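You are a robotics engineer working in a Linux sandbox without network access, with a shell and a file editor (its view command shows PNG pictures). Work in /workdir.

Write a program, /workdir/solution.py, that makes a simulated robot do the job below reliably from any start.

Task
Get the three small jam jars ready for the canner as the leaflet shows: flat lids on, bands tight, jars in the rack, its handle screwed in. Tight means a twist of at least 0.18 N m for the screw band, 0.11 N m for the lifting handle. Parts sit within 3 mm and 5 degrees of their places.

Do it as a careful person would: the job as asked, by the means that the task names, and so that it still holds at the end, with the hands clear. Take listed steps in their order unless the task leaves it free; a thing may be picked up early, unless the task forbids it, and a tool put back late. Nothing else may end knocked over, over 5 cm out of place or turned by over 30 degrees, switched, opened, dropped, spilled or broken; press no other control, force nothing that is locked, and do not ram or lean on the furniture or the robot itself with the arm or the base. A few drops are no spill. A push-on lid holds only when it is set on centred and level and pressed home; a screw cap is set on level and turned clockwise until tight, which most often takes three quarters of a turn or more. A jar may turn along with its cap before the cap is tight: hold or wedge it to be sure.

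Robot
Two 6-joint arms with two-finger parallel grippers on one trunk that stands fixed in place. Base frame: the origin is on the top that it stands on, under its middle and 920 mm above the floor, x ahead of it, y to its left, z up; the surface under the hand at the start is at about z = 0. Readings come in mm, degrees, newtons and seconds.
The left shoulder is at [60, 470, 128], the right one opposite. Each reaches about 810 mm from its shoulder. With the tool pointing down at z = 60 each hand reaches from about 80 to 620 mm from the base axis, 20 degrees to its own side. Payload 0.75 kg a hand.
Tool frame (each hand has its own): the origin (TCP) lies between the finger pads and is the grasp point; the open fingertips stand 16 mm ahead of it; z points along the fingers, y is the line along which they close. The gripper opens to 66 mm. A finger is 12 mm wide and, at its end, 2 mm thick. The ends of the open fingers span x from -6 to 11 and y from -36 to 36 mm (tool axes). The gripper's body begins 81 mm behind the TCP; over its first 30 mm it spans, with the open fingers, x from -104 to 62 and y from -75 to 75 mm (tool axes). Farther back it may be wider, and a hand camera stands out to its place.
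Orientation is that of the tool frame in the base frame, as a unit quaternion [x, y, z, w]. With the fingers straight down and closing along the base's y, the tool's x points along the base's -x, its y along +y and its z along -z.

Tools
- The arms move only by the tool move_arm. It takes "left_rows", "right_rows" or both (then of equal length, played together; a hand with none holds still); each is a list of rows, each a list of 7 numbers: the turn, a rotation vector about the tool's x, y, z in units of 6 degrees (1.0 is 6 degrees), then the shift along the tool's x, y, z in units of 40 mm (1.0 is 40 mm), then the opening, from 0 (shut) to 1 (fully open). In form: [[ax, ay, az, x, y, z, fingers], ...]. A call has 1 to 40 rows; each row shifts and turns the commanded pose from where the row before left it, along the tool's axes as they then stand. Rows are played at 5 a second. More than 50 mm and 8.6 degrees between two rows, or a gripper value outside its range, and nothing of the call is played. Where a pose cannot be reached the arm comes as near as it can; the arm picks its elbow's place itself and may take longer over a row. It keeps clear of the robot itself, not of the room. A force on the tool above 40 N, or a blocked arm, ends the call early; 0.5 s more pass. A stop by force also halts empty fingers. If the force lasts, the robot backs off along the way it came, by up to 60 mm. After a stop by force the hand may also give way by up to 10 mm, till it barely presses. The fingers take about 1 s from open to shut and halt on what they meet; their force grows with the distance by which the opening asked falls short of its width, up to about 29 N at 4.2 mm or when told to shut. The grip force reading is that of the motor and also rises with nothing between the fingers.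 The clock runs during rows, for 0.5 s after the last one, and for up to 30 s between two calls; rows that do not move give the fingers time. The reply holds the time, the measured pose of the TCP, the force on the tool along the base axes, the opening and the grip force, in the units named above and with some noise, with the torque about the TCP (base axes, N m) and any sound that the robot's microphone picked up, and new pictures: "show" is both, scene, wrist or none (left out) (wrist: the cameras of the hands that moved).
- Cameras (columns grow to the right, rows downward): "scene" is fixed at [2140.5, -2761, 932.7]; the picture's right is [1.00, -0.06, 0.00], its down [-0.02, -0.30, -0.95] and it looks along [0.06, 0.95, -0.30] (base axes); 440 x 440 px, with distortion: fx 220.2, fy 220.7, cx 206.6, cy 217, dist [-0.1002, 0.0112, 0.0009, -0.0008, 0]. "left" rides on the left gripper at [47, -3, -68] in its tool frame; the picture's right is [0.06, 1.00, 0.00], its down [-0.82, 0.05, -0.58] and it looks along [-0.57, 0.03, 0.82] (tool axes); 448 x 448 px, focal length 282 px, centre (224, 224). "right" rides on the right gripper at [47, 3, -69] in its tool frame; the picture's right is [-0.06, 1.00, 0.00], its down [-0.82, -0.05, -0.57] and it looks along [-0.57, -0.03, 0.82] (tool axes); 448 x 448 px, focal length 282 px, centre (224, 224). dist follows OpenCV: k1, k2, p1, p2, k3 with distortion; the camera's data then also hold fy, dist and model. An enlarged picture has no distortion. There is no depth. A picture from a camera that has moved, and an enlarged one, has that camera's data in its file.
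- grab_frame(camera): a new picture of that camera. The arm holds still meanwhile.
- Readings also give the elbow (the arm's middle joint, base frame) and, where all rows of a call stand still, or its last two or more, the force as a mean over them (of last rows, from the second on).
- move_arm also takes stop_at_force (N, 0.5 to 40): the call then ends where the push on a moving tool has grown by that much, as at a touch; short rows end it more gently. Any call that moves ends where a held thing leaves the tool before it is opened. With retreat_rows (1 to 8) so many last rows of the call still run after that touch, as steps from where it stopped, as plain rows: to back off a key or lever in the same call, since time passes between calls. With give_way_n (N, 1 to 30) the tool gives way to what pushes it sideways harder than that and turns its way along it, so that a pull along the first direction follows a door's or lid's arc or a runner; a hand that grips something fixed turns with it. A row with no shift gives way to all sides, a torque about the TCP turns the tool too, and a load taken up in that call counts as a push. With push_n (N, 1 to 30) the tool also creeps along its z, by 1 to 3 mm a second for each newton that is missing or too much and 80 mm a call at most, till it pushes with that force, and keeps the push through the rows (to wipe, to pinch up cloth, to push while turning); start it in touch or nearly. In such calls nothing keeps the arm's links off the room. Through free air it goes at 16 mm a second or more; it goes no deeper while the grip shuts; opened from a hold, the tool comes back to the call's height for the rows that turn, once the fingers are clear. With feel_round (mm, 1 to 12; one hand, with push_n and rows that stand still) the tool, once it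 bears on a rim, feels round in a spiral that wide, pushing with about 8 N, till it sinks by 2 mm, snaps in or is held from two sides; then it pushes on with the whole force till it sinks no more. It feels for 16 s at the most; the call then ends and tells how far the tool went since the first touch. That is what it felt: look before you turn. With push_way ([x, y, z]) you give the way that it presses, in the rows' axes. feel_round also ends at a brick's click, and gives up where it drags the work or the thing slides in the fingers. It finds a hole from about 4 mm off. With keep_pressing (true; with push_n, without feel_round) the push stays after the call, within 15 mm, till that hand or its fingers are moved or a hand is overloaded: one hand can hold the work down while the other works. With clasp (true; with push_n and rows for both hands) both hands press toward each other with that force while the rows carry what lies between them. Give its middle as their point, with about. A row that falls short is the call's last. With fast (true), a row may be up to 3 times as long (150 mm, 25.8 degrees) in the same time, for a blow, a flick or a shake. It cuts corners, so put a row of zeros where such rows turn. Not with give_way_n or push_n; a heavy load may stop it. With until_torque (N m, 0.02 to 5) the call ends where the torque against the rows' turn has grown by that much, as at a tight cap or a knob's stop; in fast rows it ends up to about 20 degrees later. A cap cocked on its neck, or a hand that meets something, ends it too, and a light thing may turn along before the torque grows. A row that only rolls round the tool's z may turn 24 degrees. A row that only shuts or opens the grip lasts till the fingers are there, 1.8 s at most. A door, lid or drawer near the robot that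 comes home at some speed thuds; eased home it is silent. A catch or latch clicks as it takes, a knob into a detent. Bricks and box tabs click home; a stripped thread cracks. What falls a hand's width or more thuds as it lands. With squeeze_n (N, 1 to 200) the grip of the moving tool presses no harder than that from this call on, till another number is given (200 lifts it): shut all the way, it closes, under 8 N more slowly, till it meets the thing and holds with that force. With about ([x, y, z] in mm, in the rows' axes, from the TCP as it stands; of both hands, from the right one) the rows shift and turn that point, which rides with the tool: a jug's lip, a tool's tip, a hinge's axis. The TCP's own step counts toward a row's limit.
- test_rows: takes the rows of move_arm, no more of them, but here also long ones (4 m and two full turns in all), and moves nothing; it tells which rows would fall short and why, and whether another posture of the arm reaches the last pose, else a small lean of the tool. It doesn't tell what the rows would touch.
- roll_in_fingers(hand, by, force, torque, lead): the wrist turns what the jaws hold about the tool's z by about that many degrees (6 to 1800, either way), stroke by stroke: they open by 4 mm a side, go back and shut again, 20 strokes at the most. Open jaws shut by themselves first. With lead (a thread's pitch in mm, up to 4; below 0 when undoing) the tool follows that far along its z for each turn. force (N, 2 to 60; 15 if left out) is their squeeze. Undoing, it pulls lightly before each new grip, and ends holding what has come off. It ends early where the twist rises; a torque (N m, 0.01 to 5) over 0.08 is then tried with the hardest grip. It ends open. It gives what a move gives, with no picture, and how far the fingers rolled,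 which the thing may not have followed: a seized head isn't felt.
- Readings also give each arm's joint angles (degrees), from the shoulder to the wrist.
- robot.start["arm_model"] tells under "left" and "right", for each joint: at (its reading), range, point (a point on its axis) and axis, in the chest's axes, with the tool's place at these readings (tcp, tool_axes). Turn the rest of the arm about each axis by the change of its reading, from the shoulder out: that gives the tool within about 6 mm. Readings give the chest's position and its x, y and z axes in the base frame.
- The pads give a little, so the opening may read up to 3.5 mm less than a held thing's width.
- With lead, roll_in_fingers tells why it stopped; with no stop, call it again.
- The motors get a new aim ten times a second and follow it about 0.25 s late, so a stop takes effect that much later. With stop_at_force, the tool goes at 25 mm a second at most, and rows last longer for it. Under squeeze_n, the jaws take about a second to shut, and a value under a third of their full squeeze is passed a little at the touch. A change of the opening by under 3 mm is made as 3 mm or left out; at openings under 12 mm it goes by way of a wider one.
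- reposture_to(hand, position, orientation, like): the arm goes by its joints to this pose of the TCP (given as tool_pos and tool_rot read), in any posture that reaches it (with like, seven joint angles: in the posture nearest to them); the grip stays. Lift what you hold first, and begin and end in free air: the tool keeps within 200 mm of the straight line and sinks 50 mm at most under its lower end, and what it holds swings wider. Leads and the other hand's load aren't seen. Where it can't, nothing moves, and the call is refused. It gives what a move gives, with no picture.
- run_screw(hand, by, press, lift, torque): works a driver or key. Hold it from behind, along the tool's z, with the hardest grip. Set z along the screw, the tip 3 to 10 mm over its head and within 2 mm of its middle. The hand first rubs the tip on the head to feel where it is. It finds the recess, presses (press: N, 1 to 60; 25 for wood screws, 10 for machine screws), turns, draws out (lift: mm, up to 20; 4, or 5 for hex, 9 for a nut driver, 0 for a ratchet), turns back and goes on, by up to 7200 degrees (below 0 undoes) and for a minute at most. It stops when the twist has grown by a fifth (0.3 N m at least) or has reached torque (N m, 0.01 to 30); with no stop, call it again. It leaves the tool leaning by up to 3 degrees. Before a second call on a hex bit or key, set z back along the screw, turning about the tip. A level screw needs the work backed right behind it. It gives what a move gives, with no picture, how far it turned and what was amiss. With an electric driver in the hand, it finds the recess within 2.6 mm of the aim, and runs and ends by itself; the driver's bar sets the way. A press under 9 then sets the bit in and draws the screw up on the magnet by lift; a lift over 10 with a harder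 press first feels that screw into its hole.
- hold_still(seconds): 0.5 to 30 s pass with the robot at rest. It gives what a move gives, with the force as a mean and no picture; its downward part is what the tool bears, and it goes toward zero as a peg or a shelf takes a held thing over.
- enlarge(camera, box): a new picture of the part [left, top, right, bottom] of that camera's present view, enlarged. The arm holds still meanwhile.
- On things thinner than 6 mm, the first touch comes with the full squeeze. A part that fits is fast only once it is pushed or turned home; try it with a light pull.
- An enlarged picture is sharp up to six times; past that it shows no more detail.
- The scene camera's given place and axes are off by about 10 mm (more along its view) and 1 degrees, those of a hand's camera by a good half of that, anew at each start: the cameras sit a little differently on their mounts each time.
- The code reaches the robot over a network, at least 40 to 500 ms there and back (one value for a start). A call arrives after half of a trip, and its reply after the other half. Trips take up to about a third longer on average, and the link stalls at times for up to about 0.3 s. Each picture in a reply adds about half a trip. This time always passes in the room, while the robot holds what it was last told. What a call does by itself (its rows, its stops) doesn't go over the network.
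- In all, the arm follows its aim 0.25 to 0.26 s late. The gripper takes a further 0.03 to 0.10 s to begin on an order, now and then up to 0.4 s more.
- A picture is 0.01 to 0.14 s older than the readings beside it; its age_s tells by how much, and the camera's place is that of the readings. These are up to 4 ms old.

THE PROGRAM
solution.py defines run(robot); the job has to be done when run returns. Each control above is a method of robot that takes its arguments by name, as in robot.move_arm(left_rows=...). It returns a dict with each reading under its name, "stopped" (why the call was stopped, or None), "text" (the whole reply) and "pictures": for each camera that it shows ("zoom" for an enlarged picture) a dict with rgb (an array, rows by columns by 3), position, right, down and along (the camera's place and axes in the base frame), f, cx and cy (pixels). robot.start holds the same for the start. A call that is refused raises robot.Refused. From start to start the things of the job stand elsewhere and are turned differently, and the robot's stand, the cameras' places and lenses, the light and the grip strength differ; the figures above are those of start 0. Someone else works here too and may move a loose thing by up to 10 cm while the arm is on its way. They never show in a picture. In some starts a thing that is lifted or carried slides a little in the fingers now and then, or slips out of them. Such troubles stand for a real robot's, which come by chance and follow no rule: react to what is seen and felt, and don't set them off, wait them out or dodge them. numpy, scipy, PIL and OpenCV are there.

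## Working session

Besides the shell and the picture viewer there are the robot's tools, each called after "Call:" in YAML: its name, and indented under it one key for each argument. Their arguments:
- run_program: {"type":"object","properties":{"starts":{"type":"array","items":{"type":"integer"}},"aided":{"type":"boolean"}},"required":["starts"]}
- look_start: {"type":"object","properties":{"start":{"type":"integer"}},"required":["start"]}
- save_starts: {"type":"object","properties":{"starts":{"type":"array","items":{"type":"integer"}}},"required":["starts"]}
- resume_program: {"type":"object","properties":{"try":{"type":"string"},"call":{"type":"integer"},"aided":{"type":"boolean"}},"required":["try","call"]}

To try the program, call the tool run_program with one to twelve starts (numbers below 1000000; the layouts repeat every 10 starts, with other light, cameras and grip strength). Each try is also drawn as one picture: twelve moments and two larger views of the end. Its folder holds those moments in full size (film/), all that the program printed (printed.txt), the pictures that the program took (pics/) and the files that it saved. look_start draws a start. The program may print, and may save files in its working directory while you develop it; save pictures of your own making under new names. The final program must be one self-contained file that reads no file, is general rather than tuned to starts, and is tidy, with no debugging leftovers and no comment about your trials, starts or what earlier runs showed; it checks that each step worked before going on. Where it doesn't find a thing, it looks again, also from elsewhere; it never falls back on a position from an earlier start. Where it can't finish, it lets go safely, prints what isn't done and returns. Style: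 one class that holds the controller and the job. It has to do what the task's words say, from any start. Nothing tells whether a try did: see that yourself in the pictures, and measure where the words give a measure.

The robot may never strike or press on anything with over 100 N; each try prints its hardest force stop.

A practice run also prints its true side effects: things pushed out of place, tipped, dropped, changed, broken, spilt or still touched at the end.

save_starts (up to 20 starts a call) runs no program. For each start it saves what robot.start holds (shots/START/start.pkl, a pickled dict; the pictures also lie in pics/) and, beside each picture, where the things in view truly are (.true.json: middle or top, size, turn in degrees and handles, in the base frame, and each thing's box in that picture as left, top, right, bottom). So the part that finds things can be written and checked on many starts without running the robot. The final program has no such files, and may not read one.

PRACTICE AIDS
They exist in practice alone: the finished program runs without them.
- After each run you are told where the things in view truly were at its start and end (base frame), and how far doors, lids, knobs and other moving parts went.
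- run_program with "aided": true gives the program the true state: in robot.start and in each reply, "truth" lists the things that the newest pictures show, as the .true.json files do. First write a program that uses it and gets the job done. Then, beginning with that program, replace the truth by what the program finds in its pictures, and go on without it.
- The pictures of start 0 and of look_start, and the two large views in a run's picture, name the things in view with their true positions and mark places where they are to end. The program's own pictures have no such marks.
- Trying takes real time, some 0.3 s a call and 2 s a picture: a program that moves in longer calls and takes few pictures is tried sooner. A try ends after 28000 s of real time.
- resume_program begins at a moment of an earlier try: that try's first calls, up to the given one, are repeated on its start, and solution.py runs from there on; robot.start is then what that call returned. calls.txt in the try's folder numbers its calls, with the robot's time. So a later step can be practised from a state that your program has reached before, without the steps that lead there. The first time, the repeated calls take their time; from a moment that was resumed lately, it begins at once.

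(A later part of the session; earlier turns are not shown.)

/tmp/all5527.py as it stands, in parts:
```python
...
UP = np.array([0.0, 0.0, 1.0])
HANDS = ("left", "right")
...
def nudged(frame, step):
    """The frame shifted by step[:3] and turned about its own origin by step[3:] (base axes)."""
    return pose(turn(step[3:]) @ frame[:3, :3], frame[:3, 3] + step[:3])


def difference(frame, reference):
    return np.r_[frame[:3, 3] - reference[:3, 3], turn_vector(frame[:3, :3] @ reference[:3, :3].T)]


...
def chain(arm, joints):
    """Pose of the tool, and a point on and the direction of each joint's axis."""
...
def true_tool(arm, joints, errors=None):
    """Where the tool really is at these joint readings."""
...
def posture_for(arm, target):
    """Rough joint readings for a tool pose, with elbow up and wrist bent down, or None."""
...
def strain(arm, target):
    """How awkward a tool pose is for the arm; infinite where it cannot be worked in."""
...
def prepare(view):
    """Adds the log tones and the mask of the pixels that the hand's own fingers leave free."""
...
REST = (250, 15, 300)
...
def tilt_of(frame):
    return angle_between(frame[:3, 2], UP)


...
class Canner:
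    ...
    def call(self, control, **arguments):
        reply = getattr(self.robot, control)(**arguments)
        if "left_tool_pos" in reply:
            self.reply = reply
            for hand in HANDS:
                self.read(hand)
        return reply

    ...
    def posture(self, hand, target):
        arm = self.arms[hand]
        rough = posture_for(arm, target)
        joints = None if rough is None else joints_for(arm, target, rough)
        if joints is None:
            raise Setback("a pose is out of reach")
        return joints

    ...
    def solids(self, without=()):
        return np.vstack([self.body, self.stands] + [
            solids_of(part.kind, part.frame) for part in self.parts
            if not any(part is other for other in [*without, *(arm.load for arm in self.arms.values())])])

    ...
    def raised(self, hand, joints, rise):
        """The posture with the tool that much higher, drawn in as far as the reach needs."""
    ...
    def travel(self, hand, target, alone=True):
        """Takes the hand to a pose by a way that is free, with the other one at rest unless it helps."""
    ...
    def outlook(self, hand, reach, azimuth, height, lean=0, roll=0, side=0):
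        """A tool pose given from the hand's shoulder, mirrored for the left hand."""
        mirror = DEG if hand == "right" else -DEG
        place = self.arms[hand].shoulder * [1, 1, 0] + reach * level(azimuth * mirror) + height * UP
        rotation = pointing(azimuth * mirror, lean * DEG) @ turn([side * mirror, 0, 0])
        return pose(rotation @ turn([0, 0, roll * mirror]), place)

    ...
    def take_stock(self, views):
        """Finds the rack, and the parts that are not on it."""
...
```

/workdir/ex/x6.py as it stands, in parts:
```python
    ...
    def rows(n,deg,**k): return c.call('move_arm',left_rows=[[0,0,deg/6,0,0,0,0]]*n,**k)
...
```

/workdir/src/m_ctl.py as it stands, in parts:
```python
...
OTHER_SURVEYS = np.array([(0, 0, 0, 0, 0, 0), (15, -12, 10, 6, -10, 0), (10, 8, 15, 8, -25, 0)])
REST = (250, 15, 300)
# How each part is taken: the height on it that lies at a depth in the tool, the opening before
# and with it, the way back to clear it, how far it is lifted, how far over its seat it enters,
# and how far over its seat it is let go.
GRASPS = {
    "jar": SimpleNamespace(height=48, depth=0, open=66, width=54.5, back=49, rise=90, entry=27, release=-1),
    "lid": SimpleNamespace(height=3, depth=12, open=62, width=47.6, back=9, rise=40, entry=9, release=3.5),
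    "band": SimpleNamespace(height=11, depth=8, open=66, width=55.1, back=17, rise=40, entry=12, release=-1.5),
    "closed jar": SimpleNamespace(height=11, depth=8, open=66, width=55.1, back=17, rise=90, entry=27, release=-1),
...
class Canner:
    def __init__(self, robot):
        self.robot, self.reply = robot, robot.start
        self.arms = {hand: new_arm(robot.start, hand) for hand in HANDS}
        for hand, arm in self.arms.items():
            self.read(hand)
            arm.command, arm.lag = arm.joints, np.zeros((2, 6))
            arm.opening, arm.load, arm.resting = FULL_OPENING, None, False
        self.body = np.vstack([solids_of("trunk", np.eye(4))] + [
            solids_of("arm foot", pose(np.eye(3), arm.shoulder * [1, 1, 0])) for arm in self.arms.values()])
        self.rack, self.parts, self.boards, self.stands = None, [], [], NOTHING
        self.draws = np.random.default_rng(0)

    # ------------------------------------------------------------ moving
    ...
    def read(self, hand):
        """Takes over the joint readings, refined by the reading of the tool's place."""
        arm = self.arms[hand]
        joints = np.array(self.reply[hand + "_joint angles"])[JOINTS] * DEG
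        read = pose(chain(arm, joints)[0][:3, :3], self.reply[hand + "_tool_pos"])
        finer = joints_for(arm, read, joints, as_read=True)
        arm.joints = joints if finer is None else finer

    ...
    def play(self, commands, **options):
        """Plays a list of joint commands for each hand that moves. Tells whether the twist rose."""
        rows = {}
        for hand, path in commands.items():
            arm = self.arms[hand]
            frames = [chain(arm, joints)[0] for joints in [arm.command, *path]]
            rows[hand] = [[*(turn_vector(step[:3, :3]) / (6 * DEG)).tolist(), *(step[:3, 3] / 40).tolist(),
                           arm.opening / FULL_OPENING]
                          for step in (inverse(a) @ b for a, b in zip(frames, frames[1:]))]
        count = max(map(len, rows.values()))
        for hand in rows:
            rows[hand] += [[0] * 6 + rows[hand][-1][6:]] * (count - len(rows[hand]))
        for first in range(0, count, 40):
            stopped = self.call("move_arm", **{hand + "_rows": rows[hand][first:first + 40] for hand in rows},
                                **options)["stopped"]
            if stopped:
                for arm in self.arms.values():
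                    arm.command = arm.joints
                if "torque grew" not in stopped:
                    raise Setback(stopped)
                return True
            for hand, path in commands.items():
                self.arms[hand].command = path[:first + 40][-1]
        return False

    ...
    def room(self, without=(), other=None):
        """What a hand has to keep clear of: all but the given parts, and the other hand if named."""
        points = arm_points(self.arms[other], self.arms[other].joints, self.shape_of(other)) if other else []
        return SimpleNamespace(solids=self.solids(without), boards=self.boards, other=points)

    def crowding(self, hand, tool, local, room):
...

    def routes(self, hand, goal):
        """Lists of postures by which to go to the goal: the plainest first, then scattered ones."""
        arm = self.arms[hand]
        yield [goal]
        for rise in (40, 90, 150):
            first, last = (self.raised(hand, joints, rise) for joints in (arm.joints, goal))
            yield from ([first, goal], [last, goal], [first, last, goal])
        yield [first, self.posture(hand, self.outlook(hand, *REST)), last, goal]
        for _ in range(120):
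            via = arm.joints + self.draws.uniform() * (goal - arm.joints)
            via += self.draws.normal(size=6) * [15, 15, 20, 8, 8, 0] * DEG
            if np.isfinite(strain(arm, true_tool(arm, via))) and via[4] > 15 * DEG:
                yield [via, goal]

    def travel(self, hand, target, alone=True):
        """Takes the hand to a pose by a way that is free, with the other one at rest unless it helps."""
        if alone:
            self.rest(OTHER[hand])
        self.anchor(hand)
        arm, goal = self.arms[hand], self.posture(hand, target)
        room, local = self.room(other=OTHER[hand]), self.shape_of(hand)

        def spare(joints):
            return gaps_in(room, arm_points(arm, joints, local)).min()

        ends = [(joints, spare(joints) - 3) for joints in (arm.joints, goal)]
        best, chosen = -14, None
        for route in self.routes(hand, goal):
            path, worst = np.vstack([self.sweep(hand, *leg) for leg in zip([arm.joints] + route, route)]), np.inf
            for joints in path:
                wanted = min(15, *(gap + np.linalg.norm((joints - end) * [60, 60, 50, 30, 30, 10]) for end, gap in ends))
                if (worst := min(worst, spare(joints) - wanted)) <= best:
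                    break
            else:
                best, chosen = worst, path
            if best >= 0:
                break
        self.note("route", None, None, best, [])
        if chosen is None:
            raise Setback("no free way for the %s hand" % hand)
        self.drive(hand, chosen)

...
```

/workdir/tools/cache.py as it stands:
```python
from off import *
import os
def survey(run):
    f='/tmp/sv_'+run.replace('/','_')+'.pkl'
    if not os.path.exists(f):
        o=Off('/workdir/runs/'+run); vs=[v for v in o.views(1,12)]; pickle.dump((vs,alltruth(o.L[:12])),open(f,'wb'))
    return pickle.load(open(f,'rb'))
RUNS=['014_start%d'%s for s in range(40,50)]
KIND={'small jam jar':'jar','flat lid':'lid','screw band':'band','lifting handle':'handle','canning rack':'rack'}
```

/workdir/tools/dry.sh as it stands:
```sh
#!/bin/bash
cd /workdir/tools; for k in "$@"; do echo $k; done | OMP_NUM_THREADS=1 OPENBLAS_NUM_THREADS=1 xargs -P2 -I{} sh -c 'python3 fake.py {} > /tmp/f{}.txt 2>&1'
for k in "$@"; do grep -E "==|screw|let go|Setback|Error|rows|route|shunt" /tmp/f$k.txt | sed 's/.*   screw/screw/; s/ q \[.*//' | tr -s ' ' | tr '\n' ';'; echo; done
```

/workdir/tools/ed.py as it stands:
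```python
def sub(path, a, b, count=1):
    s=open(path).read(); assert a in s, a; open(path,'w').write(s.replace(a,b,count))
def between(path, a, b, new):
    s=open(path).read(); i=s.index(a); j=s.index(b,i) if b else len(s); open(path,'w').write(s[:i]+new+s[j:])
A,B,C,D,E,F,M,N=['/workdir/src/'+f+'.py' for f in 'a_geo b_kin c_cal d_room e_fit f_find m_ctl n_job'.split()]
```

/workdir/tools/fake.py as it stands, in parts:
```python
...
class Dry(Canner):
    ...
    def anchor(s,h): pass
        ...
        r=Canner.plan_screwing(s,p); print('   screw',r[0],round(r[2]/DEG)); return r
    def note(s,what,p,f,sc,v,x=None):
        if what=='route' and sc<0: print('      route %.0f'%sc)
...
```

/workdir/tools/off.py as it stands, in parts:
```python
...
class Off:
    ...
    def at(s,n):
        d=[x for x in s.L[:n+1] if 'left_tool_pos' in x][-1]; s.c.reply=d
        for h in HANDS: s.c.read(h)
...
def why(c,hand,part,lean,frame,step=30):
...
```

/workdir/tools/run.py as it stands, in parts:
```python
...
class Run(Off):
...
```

```bash
cd /workdir/tools && cat > /tmp/a.py <<'E'
from run import *
for s,n in ((52,269),(53,232),(54,238),(58,142)):
    r=Run('023_start%d'%s)
    for k in range(n-5,n+2):
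        d=r.L[k]; hs=[h for h in HANDS if h+'_rows' in d['args']]
        print(s,k,d['call'],d.get('time_s'),[(h,len(d['args'][h+'_rows']),d[h+'_tool_pos'],d[h+'_opening'],d[h+'_grip_force']) for h in hs],d.get('stopped'))
    print(r.L[n]['text'][:600])
E
cp /tmp/a.py t_.py; python3 t_.py; tail -5 ../runs/023_start5[0-9]/printed.txt
```

```text
52 264 move_arm 540.6 [('left', 5, [7.1, 153.7, 51.0], 62.2, 0.1)] None
52 265 move_arm 541.8 [('left', 3, [8.0, 153.7, 41.2], 62.2, 0.1)] None
52 266 move_arm 543.4 [('left', 4, [8.1, 153.8, 41.1], 47.4, 33.3)] None
52 267 move_arm 545.2 [('left', 6, [7.6, 154.3, 80.6], 47.4, 33.0)] None
52 268 reposture_to 546.1 [] None
52 269 move_arm 554.1 [('left', 40, [306.2, 391.2, 301.7], 0.0, 25.7)] stopped in row 34 (left hand): the held thing left the tool; the commanded pose is now the measured one
52 270 move_arm 555.1 [('left', 2, [306.2, 391.3, 301.9], 0.0, 26.2)] None
time_s: 554.1
left_tool_pos: [306.2, 391.2, 301.7]
left_tool_rot: [0.127, 0.991, -0.035, 0.007]
left_ft_force: [-0.6, 0.3, -1.6]
left_moment: [-0.13, -0.09, -0.06]
left_opening: 0.0
left_grip_force: 25.7
left_joint angles: [14.7, -18.4, 0.0, 95.0, 4.0, 102.1, 1.0]
left_elbow: [23.1, 480.2, 431.0]
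right_tool_pos: [287.1, -409.0, 304.4]
right_tool_rot: [-0.1, 0.994, 0.032, -0.023]
right_ft_force: [-0.1, 1.0, -0.6]
right_moment: [0.04, 0.0, 0.02]
right_opening: 65.9
right_grip_force: 0.1
right_joint angles: [11.7, -20.3, 0.0, 96.1, 4.1, 106.5, 1.2]
right_elbow: [13.1, -480.1, 429.9]
left joints a
53 227 move_arm 479.7 [('right', 5, [198.6, -281.6, 48.2], 61.8, 0.2)] None
53 228 move_arm 481.1 [('right', 3, [198.8, -281.5, 39.4], 61.8, 0.1)] None
53 229 move_arm 483.0 [('right', 4, [198.7, -281.7, 39.1], 47.3, 28.4)] None
53 230 move_arm 484.9 [('right', 6, [198.7, -280.8, 79.6], 47.3, 28.9)] None
53 231 reposture_to 486.1 [] None
53 232 move_arm 489.5 [('right', 15, [300.2, -101.1, 135.4], 0.0, 20.5)] stopped in row 11 (right hand): the held thing left the tool; the commanded pose is now the measured one
53 233 move_arm 490.7 [('right', 2, [300.1, -101.0, 135.8], 0.0, 21.1)] None
time_s: 489.5
left_tool_pos: [298.0, 409.0, 306.3]
left_tool_rot: [0.133, 0.991, 0.023, 0.015]
left_ft_force: [-0.3, -0.4, 0.5]
left_moment: [0.01, -0.03, -0.03]
left_opening: 66.1
left_grip_force: 0.1
left_joint angles: [16.6, -20.5, 0.0, 95.8, -2.9, 103.4, 0.6]
left_elbow: [12.9, 484.0, 430.1]
right_tool_pos: [300.2, -101.1, 135.4]
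right_tool_rot: [-0.535, 0.845, -0.013, -0.002]
right_ft_force: [-0.6, -0.7, -1.3]
right_moment: [0.17, -0.07, 0.03]
right_opening: 0.0
right_grip_force: 20.5
right_joint angles: [57.5, 18.0, 0.0, 83.6, -1.2, 79.3, -7.0]
right_elbow: [140.0, -344.1, 395.0]
right j
54 233 move_arm 503.9 [('right', 5, [237.5, -248.1, 48.7], 61.6, 0.0)] None
54 234 move_arm 505.2 [('right', 3, [237.3, -247.6, 40.3], 61.6, 0.0)] None
54 235 move_arm 507.2 [('right', 4, [237.2, -247.7, 40.0], 47.2, 32.7)] None
54 236 move_arm 509.2 [('right', 6, [236.4, -246.7, 80.2], 47.2, 33.1)] None
54 237 reposture_to 510.3 [] None
54 238 move_arm 513.4 [('right', 13, [303.7, -94.2, 132.5], 0.0, 23.8)] stopped in row 9 (right hand): the held thing left the tool; the commanded pose is now the measured one
54 239 move_arm 514.5 [('right', 2, [303.6, -94.0, 132.9], 0.0, 23.7)] None
time_s: 513.4
left_tool_pos: [296.5, 412.4, 308.1]
left_tool_rot: [0.111, 0.994, 0.012, 0.008]
left_ft_force: [-0.2, 0.0, -0.2]
left_moment: [0.02, -0.01, 0.0]
left_opening: 66.0
left_grip_force: 0.0
left_joint angles: [14.9, -20.3, 0.0, 95.3, -1.5, 104.5, 1.7]
left_elbow: [13.0, 481.9, 429.8]
right_tool_pos: [303.7, -94.2, 132.5]
right_tool_rot: [-0.402, 0.915, 0.033, -0.004]
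right_ft_force: [0.2, -0.1, -0.6]
right_moment: [0.08, -0.09, 0.02]
right_opening: 0.0
right_grip_force: 23.8
right_joint angles: [55.4, 17.9, 0.0, 84.3, 3.6, 76.3, 7.1]
right_elbow: [145.0, -346.8, 395.1]
right joints a
58 137 grab_frame None [] None
58 138 move_arm 272.9 [('left', 5, [70.0, 189.4, 100.0], 65.6, 0.1)] None
58 139 move_arm 275.7 [('left', 11, [69.8, 189.6, 50.4], 65.6, 0.0)] None
58 140 move_arm 276.7 [('left', 2, [70.6, 188.8, 50.4], 65.6, 0.0)] None
58 141 move_arm 278.3 [('left', 4, [71.4, 188.0, 50.2], 54.7, 29.5)] None
58 142 move_arm 281.2 [('left', 13, [70.3, 188.3, 129.1], 0.0, 22.9)] stopped in row 9 (left hand): the held thing left the tool; the commanded pose is now the measured one
58 143 move_arm 282.1 [('left', 2, [70.4, 188.0, 129.3], 0.0, 22.8)] None
time_s: 281.2
left_tool_pos: [70.3, 188.3, 129.1]
left_tool_rot: [0.69, 0.723, -0.044, -0.011]
left_ft_force: [1.0, -0.8, 0.7]
left_moment: [0.14, 0.04, 0.0]
left_opening: 0.0
left_grip_force: 22.9
left_joint angles: [84.7, -12.5, 0.0, 123.2, 5.0, 67.2, -4.5]
left_elbow: [59.0, 477.1, 434.1]
right_tool_pos: [292.9, -411.0, 309.1]
right_tool_rot: [-0.111, 0.994, 0.014, 0.0]
right_ft_force: [0.1, 0.4, 0.1]
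right_moment: [-0.01, -0.02, 0.04]
right_opening: 66.0
right_grip_force: 0.0
right_joint angles: [12.9, -20.6, 0.0, 95.4, 1.6, 105.0, 0.6]
right_elbow: [11.0, -481.0, 430.1]
left joints allow tail: option used in invalid context -- 5
```

View /workdir/runs/023_start52/film.png

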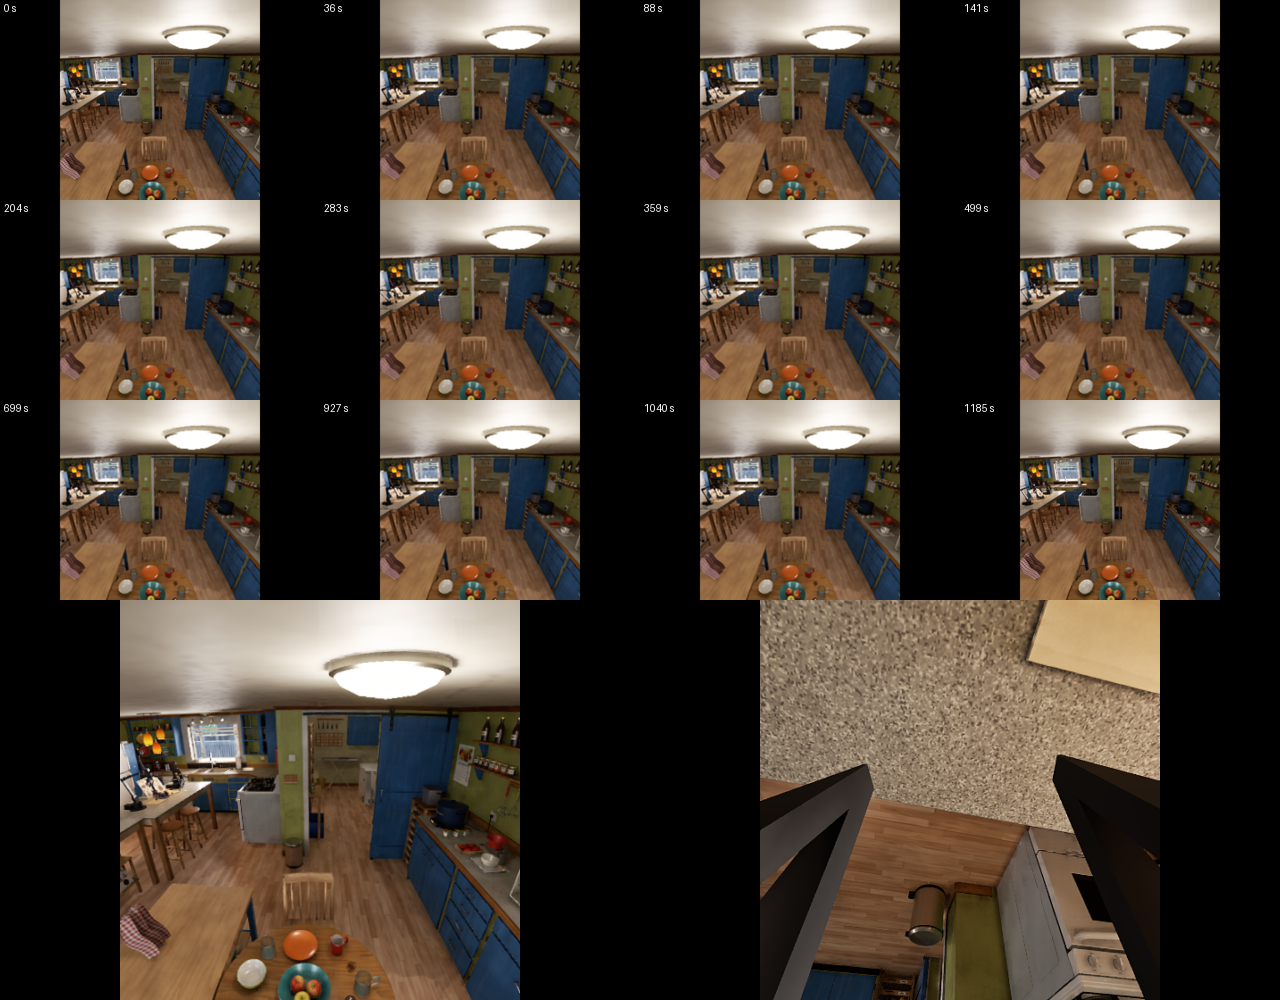

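```bash
cd /workdir/tools && cat > t_.py <<'E'
from run import *
import re
seen=set()
for s in range(50,60):
    r=Run('023_start%d'%s)
    for d in r.L:
        t=d.get('text','')
        if 'reach' in t:
            for l in t.split('\n'):
                if 'reach' in l:
                    k=re.sub(r'[-\d.]+','N',l)
                    if k not in seen: seen.add(k); print(s,d['n'],d['call'],d.get('stopped'),l[:400])
    if s==55: print(r.L[100]['text'])
E
python3 t_.py; cat ../runs/024_start50/printed.txt | head -40
```

```text
55 482 move_arm None right hand out of reach, approached as far as the arm can: row 20 (row 20: the arm would meet the robot's body; short by 4.0 mm and 1.0 degrees)
taken
57 712 move_arm None left hand out of reach, approached as far as the arm can: row 1 (row 1: the arm would meet the robot's body; short by 11.0 mm and 1.0 degrees)
58 every row is in reach
29 every row is in reach
28 every row is in reach
18 every row is in reach
```

```bash
cd /workdir/tools && cat > t_.py <<'E'
from ed import *
sub(M,'''            stopped = self.call("move_arm", **{hand + "_rows": rows[hand][first:first + 40] for hand in rows},
                                **options)["stopped"]
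            if stopped:
''','''            reply = self.call("move_arm", **{hand + "_rows": rows[hand][first:first + 40] for hand in rows}, **options)
            stopped = reply["stopped"]
            if not stopped and "out of reach" in reply["text"]:
                stopped, self.berth = "the arm keeps clear of the robot", self.berth + 4
            if stopped:
''')
sub(M,'''        self.draws = np.random.default_rng(0)
''','''        self.berth, self.draws = np.array(BERTH), np.random.default_rng(0)
''')
sub(M,'''REST = (250, 15, 300)
''','''REST = (250, 15, 300)
BERTH = (118.0, 84.0)    # radius and height of the space round an arm's foot that the robot keeps its hands out of
''')
sub(M,'''        return SimpleNamespace(solids=self.solids(without), boards=self.boards, other=points)
''','''        berths = [[*arm.shoulder[:2], 0, *UP, *self.berth] for arm in self.arms.values()]
        return SimpleNamespace(solids=np.vstack([self.solids(without), berths]), boards=self.boards, other=points)
''')
between(M,'    def routes(','    def travel(','''    def routes(self, hand, goal):
        """Lists of postures by which to go to the goal, the short and low ones first."""
        arm = self.arms[hand]
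        yield [goal]
        lifted = [[self.raised(hand, joints, rise) for joints in (arm.joints, goal)] for rise in (20, 45, 90, 150)]
        routes = [[lifted[-1][0], self.posture(hand, self.outlook(hand, *REST)), lifted[-1][1], goal]]
        for first, last in lifted:
            routes += [[first, goal], [last, goal], [first, last, goal]]
        for spread in np.linspace(25, 110, 120):
            via = true_tool(arm, arm.joints + self.draws.uniform(0.2, 0.8) * (goal - arm.joints))
            via = nudged(via, spread * (self.draws.normal(size=6) * [1, 1, 0.5, 0, 0, 0.004] + [0, 0, 0.5, 0, 0, 0]))
            if np.isfinite(strain(arm, via)):
                first, last = lifted[self.draws.integers(3)]
                routes.append([first, posture_for(arm, via), last, goal][::1] if spread % 2 < 1
                              else [posture_for(arm, via), goal])

        def length(route):
            frames = [chain(arm, joints)[0] for joints in [arm.joints] + route]
            return sum(np.linalg.norm(difference(a, b) * [1, 1, 2, 60, 60, 60]) for a, b in zip(frames, frames[1:]))

        yield from sorted(routes, key=length)

''')
sub(M,'''                first, last = lifted[self.draws.integers(3)]
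                routes.append([first, posture_for(arm, via), last, goal][::1] if spread % 2 < 1
                              else [posture_for(arm, via), goal])
''','''                first, last = lifted[self.draws.integers(3)]
                routes += [[posture_for(arm, via), goal], [first, posture_for(arm, via), last, goal]]
''')
sub(M,'width=54.5, back=49, rise=90','width=54.5, back=49, rise=42')
sub(M,'width=47.6, back=9, rise=40','width=47.6, back=9, rise=25')
sub(M,'''"band": SimpleNamespace(height=11, depth=8, open=66, width=55.1, back=17, rise=40''','''"band": SimpleNamespace(height=11, depth=8, open=66, width=55.1, back=17, rise=28''')
sub(N,'''            arm = self.arms[hand]
            if arm.load is not None and self.grips''','''            arm = self.arms[hand]
            arm.command = arm.joints
            self.anchor(hand)
            if arm.load is not None and self.grips''')
E
python3 t_.py; cat >> fake.py <<'E'
E
sed -i "s/    def note(s,what,p,f,sc,v,x=None):/    def drive(s,h,path,*a,**k):\n        arm=s.arms[h]\n        if arm.load is not None and len(path)>7: z=[(true_tool(arm,q)@arm.held)[2,3] for q in path]; print('route',arm.load.kind,len(path),'z%.0f'%max(z))\n        Canner.drive(s,h,path,*a,**k)\n&/" fake.py; time ./dry.sh 40 41 42 43 44 45 46 47 48 49
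```

```text
== 40;route jar 16 z81;route jar 15 z31;route jar 16 z50;route jar 15 z31;route jar 21 z71;route jar 15 z31; pick left lid [167. 149. 24.] lean 0 route lid 14 z111; pick left lid [ 83. 140. 24.] lean 0 route lid 12 z106; pick left lid [252. 159. 24.] lean 0 route lid 10 z106; pick left band [ 99. 281. 10.] lean 0 route band 21 z116;screw right 320;route closed jar 12 z159; let go left [180. -60. 144.];route closed jar 8 z148;route closed jar 15 z97; pick left band [-23. 263. 0.] lean 0 route band 19 z110;screw left 230;route closed jar 12 z160; let go right [106. -22. 165.];route closed jar 8 z148;route closed jar 15 z97; pick left band [192. 323. 5.] lean -10 route band 18 z107;screw left 320;route closed jar 12 z159; let go right [175. 23. 144.];route closed jar 8 z148;route closed jar 15 z97; pick right handle [ 143. -188. 10.] lean 0 route handle 10 z85;route handle 10 z117;route handle 9 z91;screw right 320;rows 3916 calls 278 pics 103 cpu 50;
== 41;route jar 27 z122;route jar 15 z31;route jar 28 z59;route jar 15 z31;route jar 16 z75;route jar 15 z31; pick right lid [ 251. -232. 24.] lean 0 route lid 14 z110; pick right lid [ 335. -232. 24.] lean 0 route lid 10 z106; pick right lid [ 166. -232. 24.] lean 0 route lid 9 z106; pick right band [ 342. -308. 10.] lean 0 route band 18 z107;screw right 320;route closed jar 12 z160;route closed jar 9 z225; let go left [237. -25. 185.];route closed jar 9 z213;route closed jar 8 z148;route closed jar 15 z97; pick right band [ 140. -341. 10.] lean -10 route band 18 z108;screw right 320;route closed jar 12 z160; let go left [302. -78. 145.];route closed jar 8 z148;route closed jar 15 z97; pick right band [ 257. -417. 0.] lean 0 route band 19 z107;screw right 320;route closed jar 12 z160; let go left [ 224. -107. 165.];route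 closed jar 8 z148;route closed jar 15 z97; pick left handle [265. 93. 10.] lean 20 route handle 10 z85;route handle 12 z115;route handle 9 z91;screw right 320;rows 3818 calls 277 pics 103 cpu 51;
== 42;route jar 20 z76;route jar 15 z31;route jar 19 z85;route jar 15 z31;route jar 17 z64;route jar 15 z31; pick left lid [185. 129. 24.] lean 0 route lid 13 z108; pick left lid [101. 142. 24.] lean 0 route lid 11 z106; pick left lid [ 17. 156. 24.] lean 0 route lid 12 z108; pick left band [-13. 233. 10.] lean 0 route band 22 z113;screw right 320;route closed jar 12 z160; let go left [171. -70. 145.];route closed jar 8 z148;route closed jar 15 z97; pick left band [205. 304. 0.] lean 0 route band 20 z108;screw left 230;route closed jar 12 z161; let go right [ 98. -29. 166.];route closed jar 8 z149;route closed jar 15 z97; pick left band [ 26. 333. 0.] lean -20 route band 20 z108;screw left 320;route closed jar 12 z160; let go right [170. 14. 145.];route closed jar 8 z148;route closed jar 15 z97; pick right handle [ 130. -173. 10.] lean 0 route handle 10 z85;route handle 8 z118;route handle 9 z91;screw right 320;rows 3919 calls 278 pics 103 cpu 49;
== 43;route jar 22 z76;route jar 15 z31;route jar 18 z81;route jar 15 z31;route jar 21 z76;route jar 15 z31; pick right lid [ 284. -275. 24.] lean 0 route lid 15 z111; pick right lid [ 199. -278. 24.] lean 0 route lid 13 z106; pick right lid [ 369. -272. 24.] lean 0 route lid 13 z111; pick right band [ 406. -112. 0.] lean 0 route band 17 z107;screw right 320;route closed jar 12 z160;route closed jar 9 z225; let go left [240. -26. 185.];route closed jar 9 z214;route closed jar 8 z148;route closed jar 14 z97; pick right band [ 185. -355. 10.] lean -10 route band 18 z107;screw right 320;route closed jar 12 z160; let go left [310. -70. 145.];route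 closed jar 8 z148;route closed jar 14 z97; pick right band [ 420. -450. 0.] lean -10 route band 22 z107;screw right 320;route closed jar 12 z160; let go left [ 236. -109. 165.];route closed jar 8 z148;route closed jar 14 z97; pick left handle [272. 90. 10.] lean 20 route handle 10 z85;route handle 11 z114;route handle 9 z92;screw right 320;rows 3876 calls 277 pics 103 cpu 50;
== 44;route jar 20 z75;route jar 15 z31;route jar 17 z68;route jar 15 z31;route jar 20 z68;route jar 15 z31; pick right lid [ 319. -236. 24.] lean 0 route lid 14 z106; pick right lid [ 236. -255. 24.] lean 0 route lid 12 z107; pick right lid [ 154. -275. 24.] lean 0 route lid 11 z106; pick right band [ 215. -347. 10.] lean 0 route band 20 z110;screw right 320;route closed jar 12 z160;route closed jar 9 z225; let go left [242. -28. 185.];route closed jar 9 z213;route closed jar 8 z148;route closed jar 15 z97; pick right band [ 309. -387. 10.] lean 0 route band 18 z107;screw right 320;route closed jar 12 z160; let go left [314. -69. 145.];route closed jar 8 z148;route closed jar 15 z97; pick right band [ 187. -457. 0.] lean -20 route band 22 z107;screw right 320;route closed jar 12 z160; let go left [ 242. -111. 165.];route closed jar 8 z148;route closed jar 15 z97; pick right handle [230. 83. 10.] lean 20 route handle 10 z85;route handle 10 z115;route handle 9 z91;screw right 320;rows 3969 calls 277 pics 103 cpu 43;
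== 45;route jar 12 z50;route jar 15 z31;route jar 26 z133;route jar 15 z31;route jar 12 z60;route jar 14 z31; pick right lid [ 262. -237. 24.] lean 0 route lid 13 z110; pick right lid [ 177. -237. 24.] lean 0 route lid 14 z110; pick right lid [ 347. -238. 24.] lean 0 route lid 10 z106; pick right band [ 406. -143. 0.] lean 0 route band 17 z109;screw right 320;route closed jar 12 z159;route closed jar 9 z224; let go left [239. -30. 184.];route closed jar 9 z213;route closed jar 8 z148;route closed jar 15 z97; pick right band [ 130. -351. 8.] lean -30 route band 25 z107;screw right 320;route closed jar 12 z159; let go left [311. -72. 144.];route closed jar 8 z148;route closed jar 15 z97; pick right band [ 366. -419. 0.] lean 0 route band 19 z107;screw right 320;route closed jar 12 z159; let go left [ 238. -113. 164.];route closed jar 8 z148;route closed jar 15 z97; pick right handle [242. 85. 10.] lean 20 route handle 10 z85;route handle 9 z121;route handle 9 z91;screw right 320;rows 3894 calls 278 pics 103 cpu 56;
== 46; File "/workdir/tools/fake.py", line 34, in shunt; t=time.time(); Canner.shunt(s,p,seat); print(' shunted to',middle_of(p).round(),p.frame[:3,2].round(2),round(time.time()-t)); File "/tmp/all5646.py", line 1454, in shunt; raise Setback("the %s cannot be taken to its place" % part.kind);off.Setback: the jar cannot be taken to its place;rows 47 calls 3 pics 2 cpu 21;
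== 47;route jar 10 z49;route jar 15 z31;route jar 19 z55;route jar 15 z31;route jar 19 z61;route jar 15 z31; pick left lid [101. 144. 24.] lean 0 route lid 15 z110; pick left lid [181. 171. 24.] lean 0 route lid 13 z109; pick left lid [262. 198. 24.] lean 0 route lid 12 z106; pick left band [ 15. 204. 4.] lean 10 route band 24 z109;screw right 320;route closed jar 12 z160; let go left [178. -74. 145.];route closed jar 8 z148;route closed jar 14 z97; pick left band [264. 282. 10.] lean 0 route band 21 z113;screw left 230;route closed jar 12 z161; let go right [105. -33. 166.];route closed jar 8 z149;route closed jar 15 z97; pick left band [129. 320. 6.] lean -30 route band 24 z107;screw left 320;route closed jar 12 z160; let go right [177. 9. 145.];route closed jar 8 z148;route closed jar 15 z97; pick right handle [ 159. -177. 10.] lean 0 route handle 10 z85;route handle 9 z115;route handle 9 z92;screw right 320;rows 3902 calls 278 pics 103 cpu 47;
== 48;route jar 9 z50;route jar 15 z31;route jar 19 z90;route jar 15 z31;route jar 15 z65;route jar 15 z31; pick right lid [ 258. -232. 24.] lean 0 route lid 13 z107; pick right lid [ 173. -233. 24.] lean 0 route lid 12 z109; pick right lid [ 343. -232. 24.] lean 0 route lid 10 z106; pick right band [ 258. -327. 10.] lean 0 route band 18 z109;screw right 320;route closed jar 12 z159;route closed jar 9 z224; let go left [212. -34. 184.];route closed jar 9 z213;route closed jar 8 z148;route closed jar 15 z97; pick right band [ 212. -412. 0.] lean -20 route band 22 z107;screw right 320;route closed jar 12 z159; let go left [286. -73. 164.];route closed jar 8 z148;route closed jar 15 z97; pick right band [ 385. -417. 0.] lean 0 route band 20 z107;screw right 320;route closed jar 12 z159; let go left [ 215. -117. 164.];route closed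 jar 8 z148;route closed jar 15 z97; pick left handle [277. 84. 10.] lean 20 route handle 10 z85;route handle 11 z117;route handle 9 z91;screw right 320;rows 3876 calls 278 pics 103 cpu 54;
== 49;route jar 45 z70;route jar 14 z52; shunted to [ 51. 194. 27.] [1. 0. 0.] 1;route jar 31 z76;route jar 14 z31;route jar 17 z59;route jar 15 z31;route jar 20 z76;route jar 15 z31; pick right lid [ 259. -208. 24.] lean 0 route lid 14 z116; pick right lid [ 343. -216. 24.] lean 0 route lid 11 z106; pick right lid [ 174. -199. 24.] lean 0 route lid 8 z106; pick right band [ 401. -318. 0.] lean 0 route band 25 z113;screw left 320;route closed jar 12 z160; let go right [262. 13. 165.];route closed jar 8 z148;route closed jar 15 z97; pick right band [ 182. -342. 10.] lean -10 route band 20 z107;screw right 320;route closed jar 12 z160; let go left [333. -31. 145.];route closed jar 8 z148;route closed jar 15 z97; pick right band [ 268. -392. 0.] lean 0 route band 19 z107;screw right 320;route closed jar 12 z160; let go left [259. -70. 165.];route closed jar 8 z148;route closed jar 15 z97; pick left handle [244. 131. 10.] lean 10 route handle 10 z85;route handle 10 z114;route handle 9 z91;screw right 320;rows 4119 calls 292 pics 107 cpu 52;
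real	4m19.167s
user	7m46.088s
sys	0m8.527s
```

```bash
cd /workdir/tools && sed -i "s/if arm.load is not None and len(path)>7:/if V and arm.load is not None and len(path)>7:/" fake.py && cat > dry.sh <<'E'
#!/bin/bash
cd /workdir/tools; for k in "$@"; do echo $k; done | OMP_NUM_THREADS=1 OPENBLAS_NUM_THREADS=1 xargs -P2 -I{} sh -c 'python3 fake.py {} > /tmp/f{}.txt 2>&1'
for k in "$@"; do grep -E "==|Setback|Error|rows|route|shunt" /tmp/f$k.txt | sed 's/ q \[.*//' | tr -s ' ' | tr '\n' ';'; echo; done
E
cat > t_.py <<'E'
from cache import *
vs,T=survey('014_start46'); o=Off('../runs/014_start46'); c=o.c
for v in vs: prepare(v)
o.at(11); c.take_stock(vs)
p=[p for p in c.parts if p.kind=='jar' and tilt_of(p.frame)>1][0]
print(p.frame, [t for t in T if t['tilt']>50])
print([(q.kind,q.frame[:3,3].round()) for q in c.parts])
for lean in (45,-45,65,-65,35,-35,90,-90): why(c,'right',p,lean,p.frame,180)
E
python3 t_.py; cat ../ex/y1.py
```

```text
[[   0.      0.99   -0.14  206.04]
 [   0.01   -0.14   -0.99 -374.62]
 [  -1.     -0.     -0.01   29.89]
 [   0.      0.      0.      1.  ]] [{'name': 'small jam jar', 'centre': [205.0, -414.0, 28.0], 'size': [56.0, 56.0, 76.0], 'yaw': 173.0, 'tilt': 90, 'foot_top_z': [-3.0, 59.0]}]
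[('rack', array([151., -45.,  -1.])), ('lid', array([217., 119.,  24.])), ('lid', array([132., 119.,  25.])), ('band', array([ 59., 293.,   0.])), ('lid', array([ 47., 118.,  24.])), ('band', array([-11., 197.,   5.])), ('band', array([256., 251.,   6.])), ('handle', array([ 125., -187.,   10.])), ('jar', array([292.,  -8.,   1.])), ('jar', array([ 124., -287.,    9.])), ('jar', array([ 206., -375.,   30.]))]
why right jar 45 [ 206.04 -374.62   29.89] [ -7.95 -56.74]
  -180 lim[-37.  76. 135.  42. 115. 148.] lim[-51.  83. 122.  34. 116. 159.] lim[-37.  68. 143.  43. 116. 149.]
  0 -42.6@[-16. -59. -35.]/[ 136. -450.   43.] -19.4@[ -6. -35.  16.]/[ 158. -462.   66.] -16.6@[-10. -44.  -4.]/[ 154. -426.   68.]
why right jar -45 [ 206.04 -374.62   29.89] [ -7.95 -56.74]
  -180 -42.6@[ 16.  59. -35.]/[ 136. -450.   43.] -19.4@[ 6. 35. 16.]/[ 158. -462.   66.] -16.6@[10. 44. -4.]/[ 154. -426.   68.]
  0 lim[-37.  76. 135.  42. 115. -32.] lim[-51.  83. 122.  34. 117. -21.] lim[-37.  68. 143.  43. 116. -31.]
why right jar 65 [ 206.04 -374.62   29.89] [ -7.95 -56.74]
  -180 lim[-15.  86. 130.  36. 136. 124.] lim[-27.  96. 115.  33. 135. 136.] lim[-15.  78. 138.  35. 135. 124.]
  0 -33.5@[-16. -59. -35.]/[ 137. -443.   54.] -6.0@[ -6. -33.  16.]/[ 162. -448.   79.] -15.1@[-10. -44.  -4.]/[ 154. -427.   71.]
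why right jar -65 [ 206.04 -374.62   29.89] [ -7.95 -56.74]
  -180 -33.5@[ 16.  59. -35.]/[ 137. -443.   54.] -6.0@[ 6. 33. 16.]/[ 162. -448.   79.] -15.1@[10. 44. -4.]/[ 154. -427.   71.]
  0 lim[-15.  86. 130.  36. 136. -56.] lim[-27.  96. 115.  33. 135. -45.] lim[-15.  78. 138.  35. 135. -56.]
why right jar 35 [ 206.04 -374.62   29.89] [ -7.95 -56.74]
  -180 lim[-44.  69. 139.  43. 107. 155.] lim[-58.  74. 126.  33. 109. 165.] -256.7@[   0.    0. -220.]/[ 174. -600.  -56.]
  0 -45.0@[-32. -75. -75.]/[ 114. -491.   46.] -24.1@[ -8. -40.   6.]/[ 152. -477.   62.] -23.7@[-86. -50. -95.]/[ 132. -541.   55.]
why right jar -35 [ 206.04 -374.62   29.89] [ -7.95 -56.74]
  -180 -45.0@[ 32.  56. -75.]/[ 133. -493.   46.] -24.1@[ 8. 40.  6.]/[ 152. -477.   62.] -17.7@[ 52.  25. -62.]/[ 163. -499.   64.]
  0 lim[-44.  69. 139.  43. 107. -25.] lim[-58.  74. 126.  33. 110. -15.] -256.7@[   0.    0. -220.]/[ 174. -600.  -56.]
why right jar 90 [ 206.04 -374.62   29.89] [ -7.95 -56.74]
  -180 lim[ 20.  87. 125.  -1. 149.  61.] lim[ 20. 100. 108.  -1. 152.  60.] lim[ 20.  79. 133.  -1. 148.  61.]
  0 -27.5@[-14. -54. -25.]/[ 144. -429.   54.] ok2 -11.0@[ -8. -40.   6.]/[ 159. -425.   66.]
why right jar -90 [ 206.04 -374.62   29.89] [ -7.95 -56.74]
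  -180 -27.5@[ 14.  54. -25.]/[ 144. -429.   54.] ok2 -11.0@[ 8. 40.  6.]/[ 159. -425.   66.]
  0 lim[  20.   87.  125.   -1.  149. -120.] lim[  20.  100.  108.   -1.  152. -120.] lim[  20.   79.  133.   -1.  148. -120.]


def body(c,R):
    rng=np.random.default_rng(int(abs(R.start['left_tool_pos'][0])*10)); out=[]
    for hand in HANDS:
        a=c.arms[hand]; c.anchor(hand); c.play({hand:c.sweep(hand,a.command,c.posture(hand,c.outlook(hand,260,30,200)))}); C=chain(a,a.command)[0]
        local=hand_points(66); room=SimpleNamespace(solids=c.body,boards=[],other=[]); k=0
        while k<130:
            az=rng.uniform(-30,110)*DEG*(1 if hand=='right' else -1)
            if k<95: p=a.shoulder*[1,1,0]+rng.uniform(110,260)*level(az)+rng.uniform(10,200)*UP
            else: p=rng.uniform(70,190)*level(rng.uniform(-110,110)*DEG)+rng.uniform(10,200)*UP; az=azimuth_of(p-a.shoulder)
            T=pose(pointing(az+rng.uniform(-90,90)*DEG,rng.uniform(-30,65)*DEG,rng.uniform(-170,170)*DEG*rng.choice([0.1,1])),p)
            if np.isinf(strain(a,T)): continue
            q=posture_for(a,T); P=arm_points(a,q,local); g=(distance_to(c.body,P[:,:3])-P[:,3]).min()
            if not -5<g<70 or P[:len(local),2].min()<0: continue
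            S=inverse(C)@T; row=[*(turn_vector(S[:3,:3])/(6*DEG)).tolist(),*(S[:3,3]/40).tolist(),1.0]
            try: t=R.r.test_rows(**{hand+'_rows':[row]})['text']
            except R.Refused as e: t='REF '+str(e)
            out.append((hand,T,q,g,t)); k+=1
    pickle.dump(out,open('probe.pkl','wb'))
    for o in out[:4]: print(round(o[3]),o[4][:400])
def run(robot): harness(robot,body)
```

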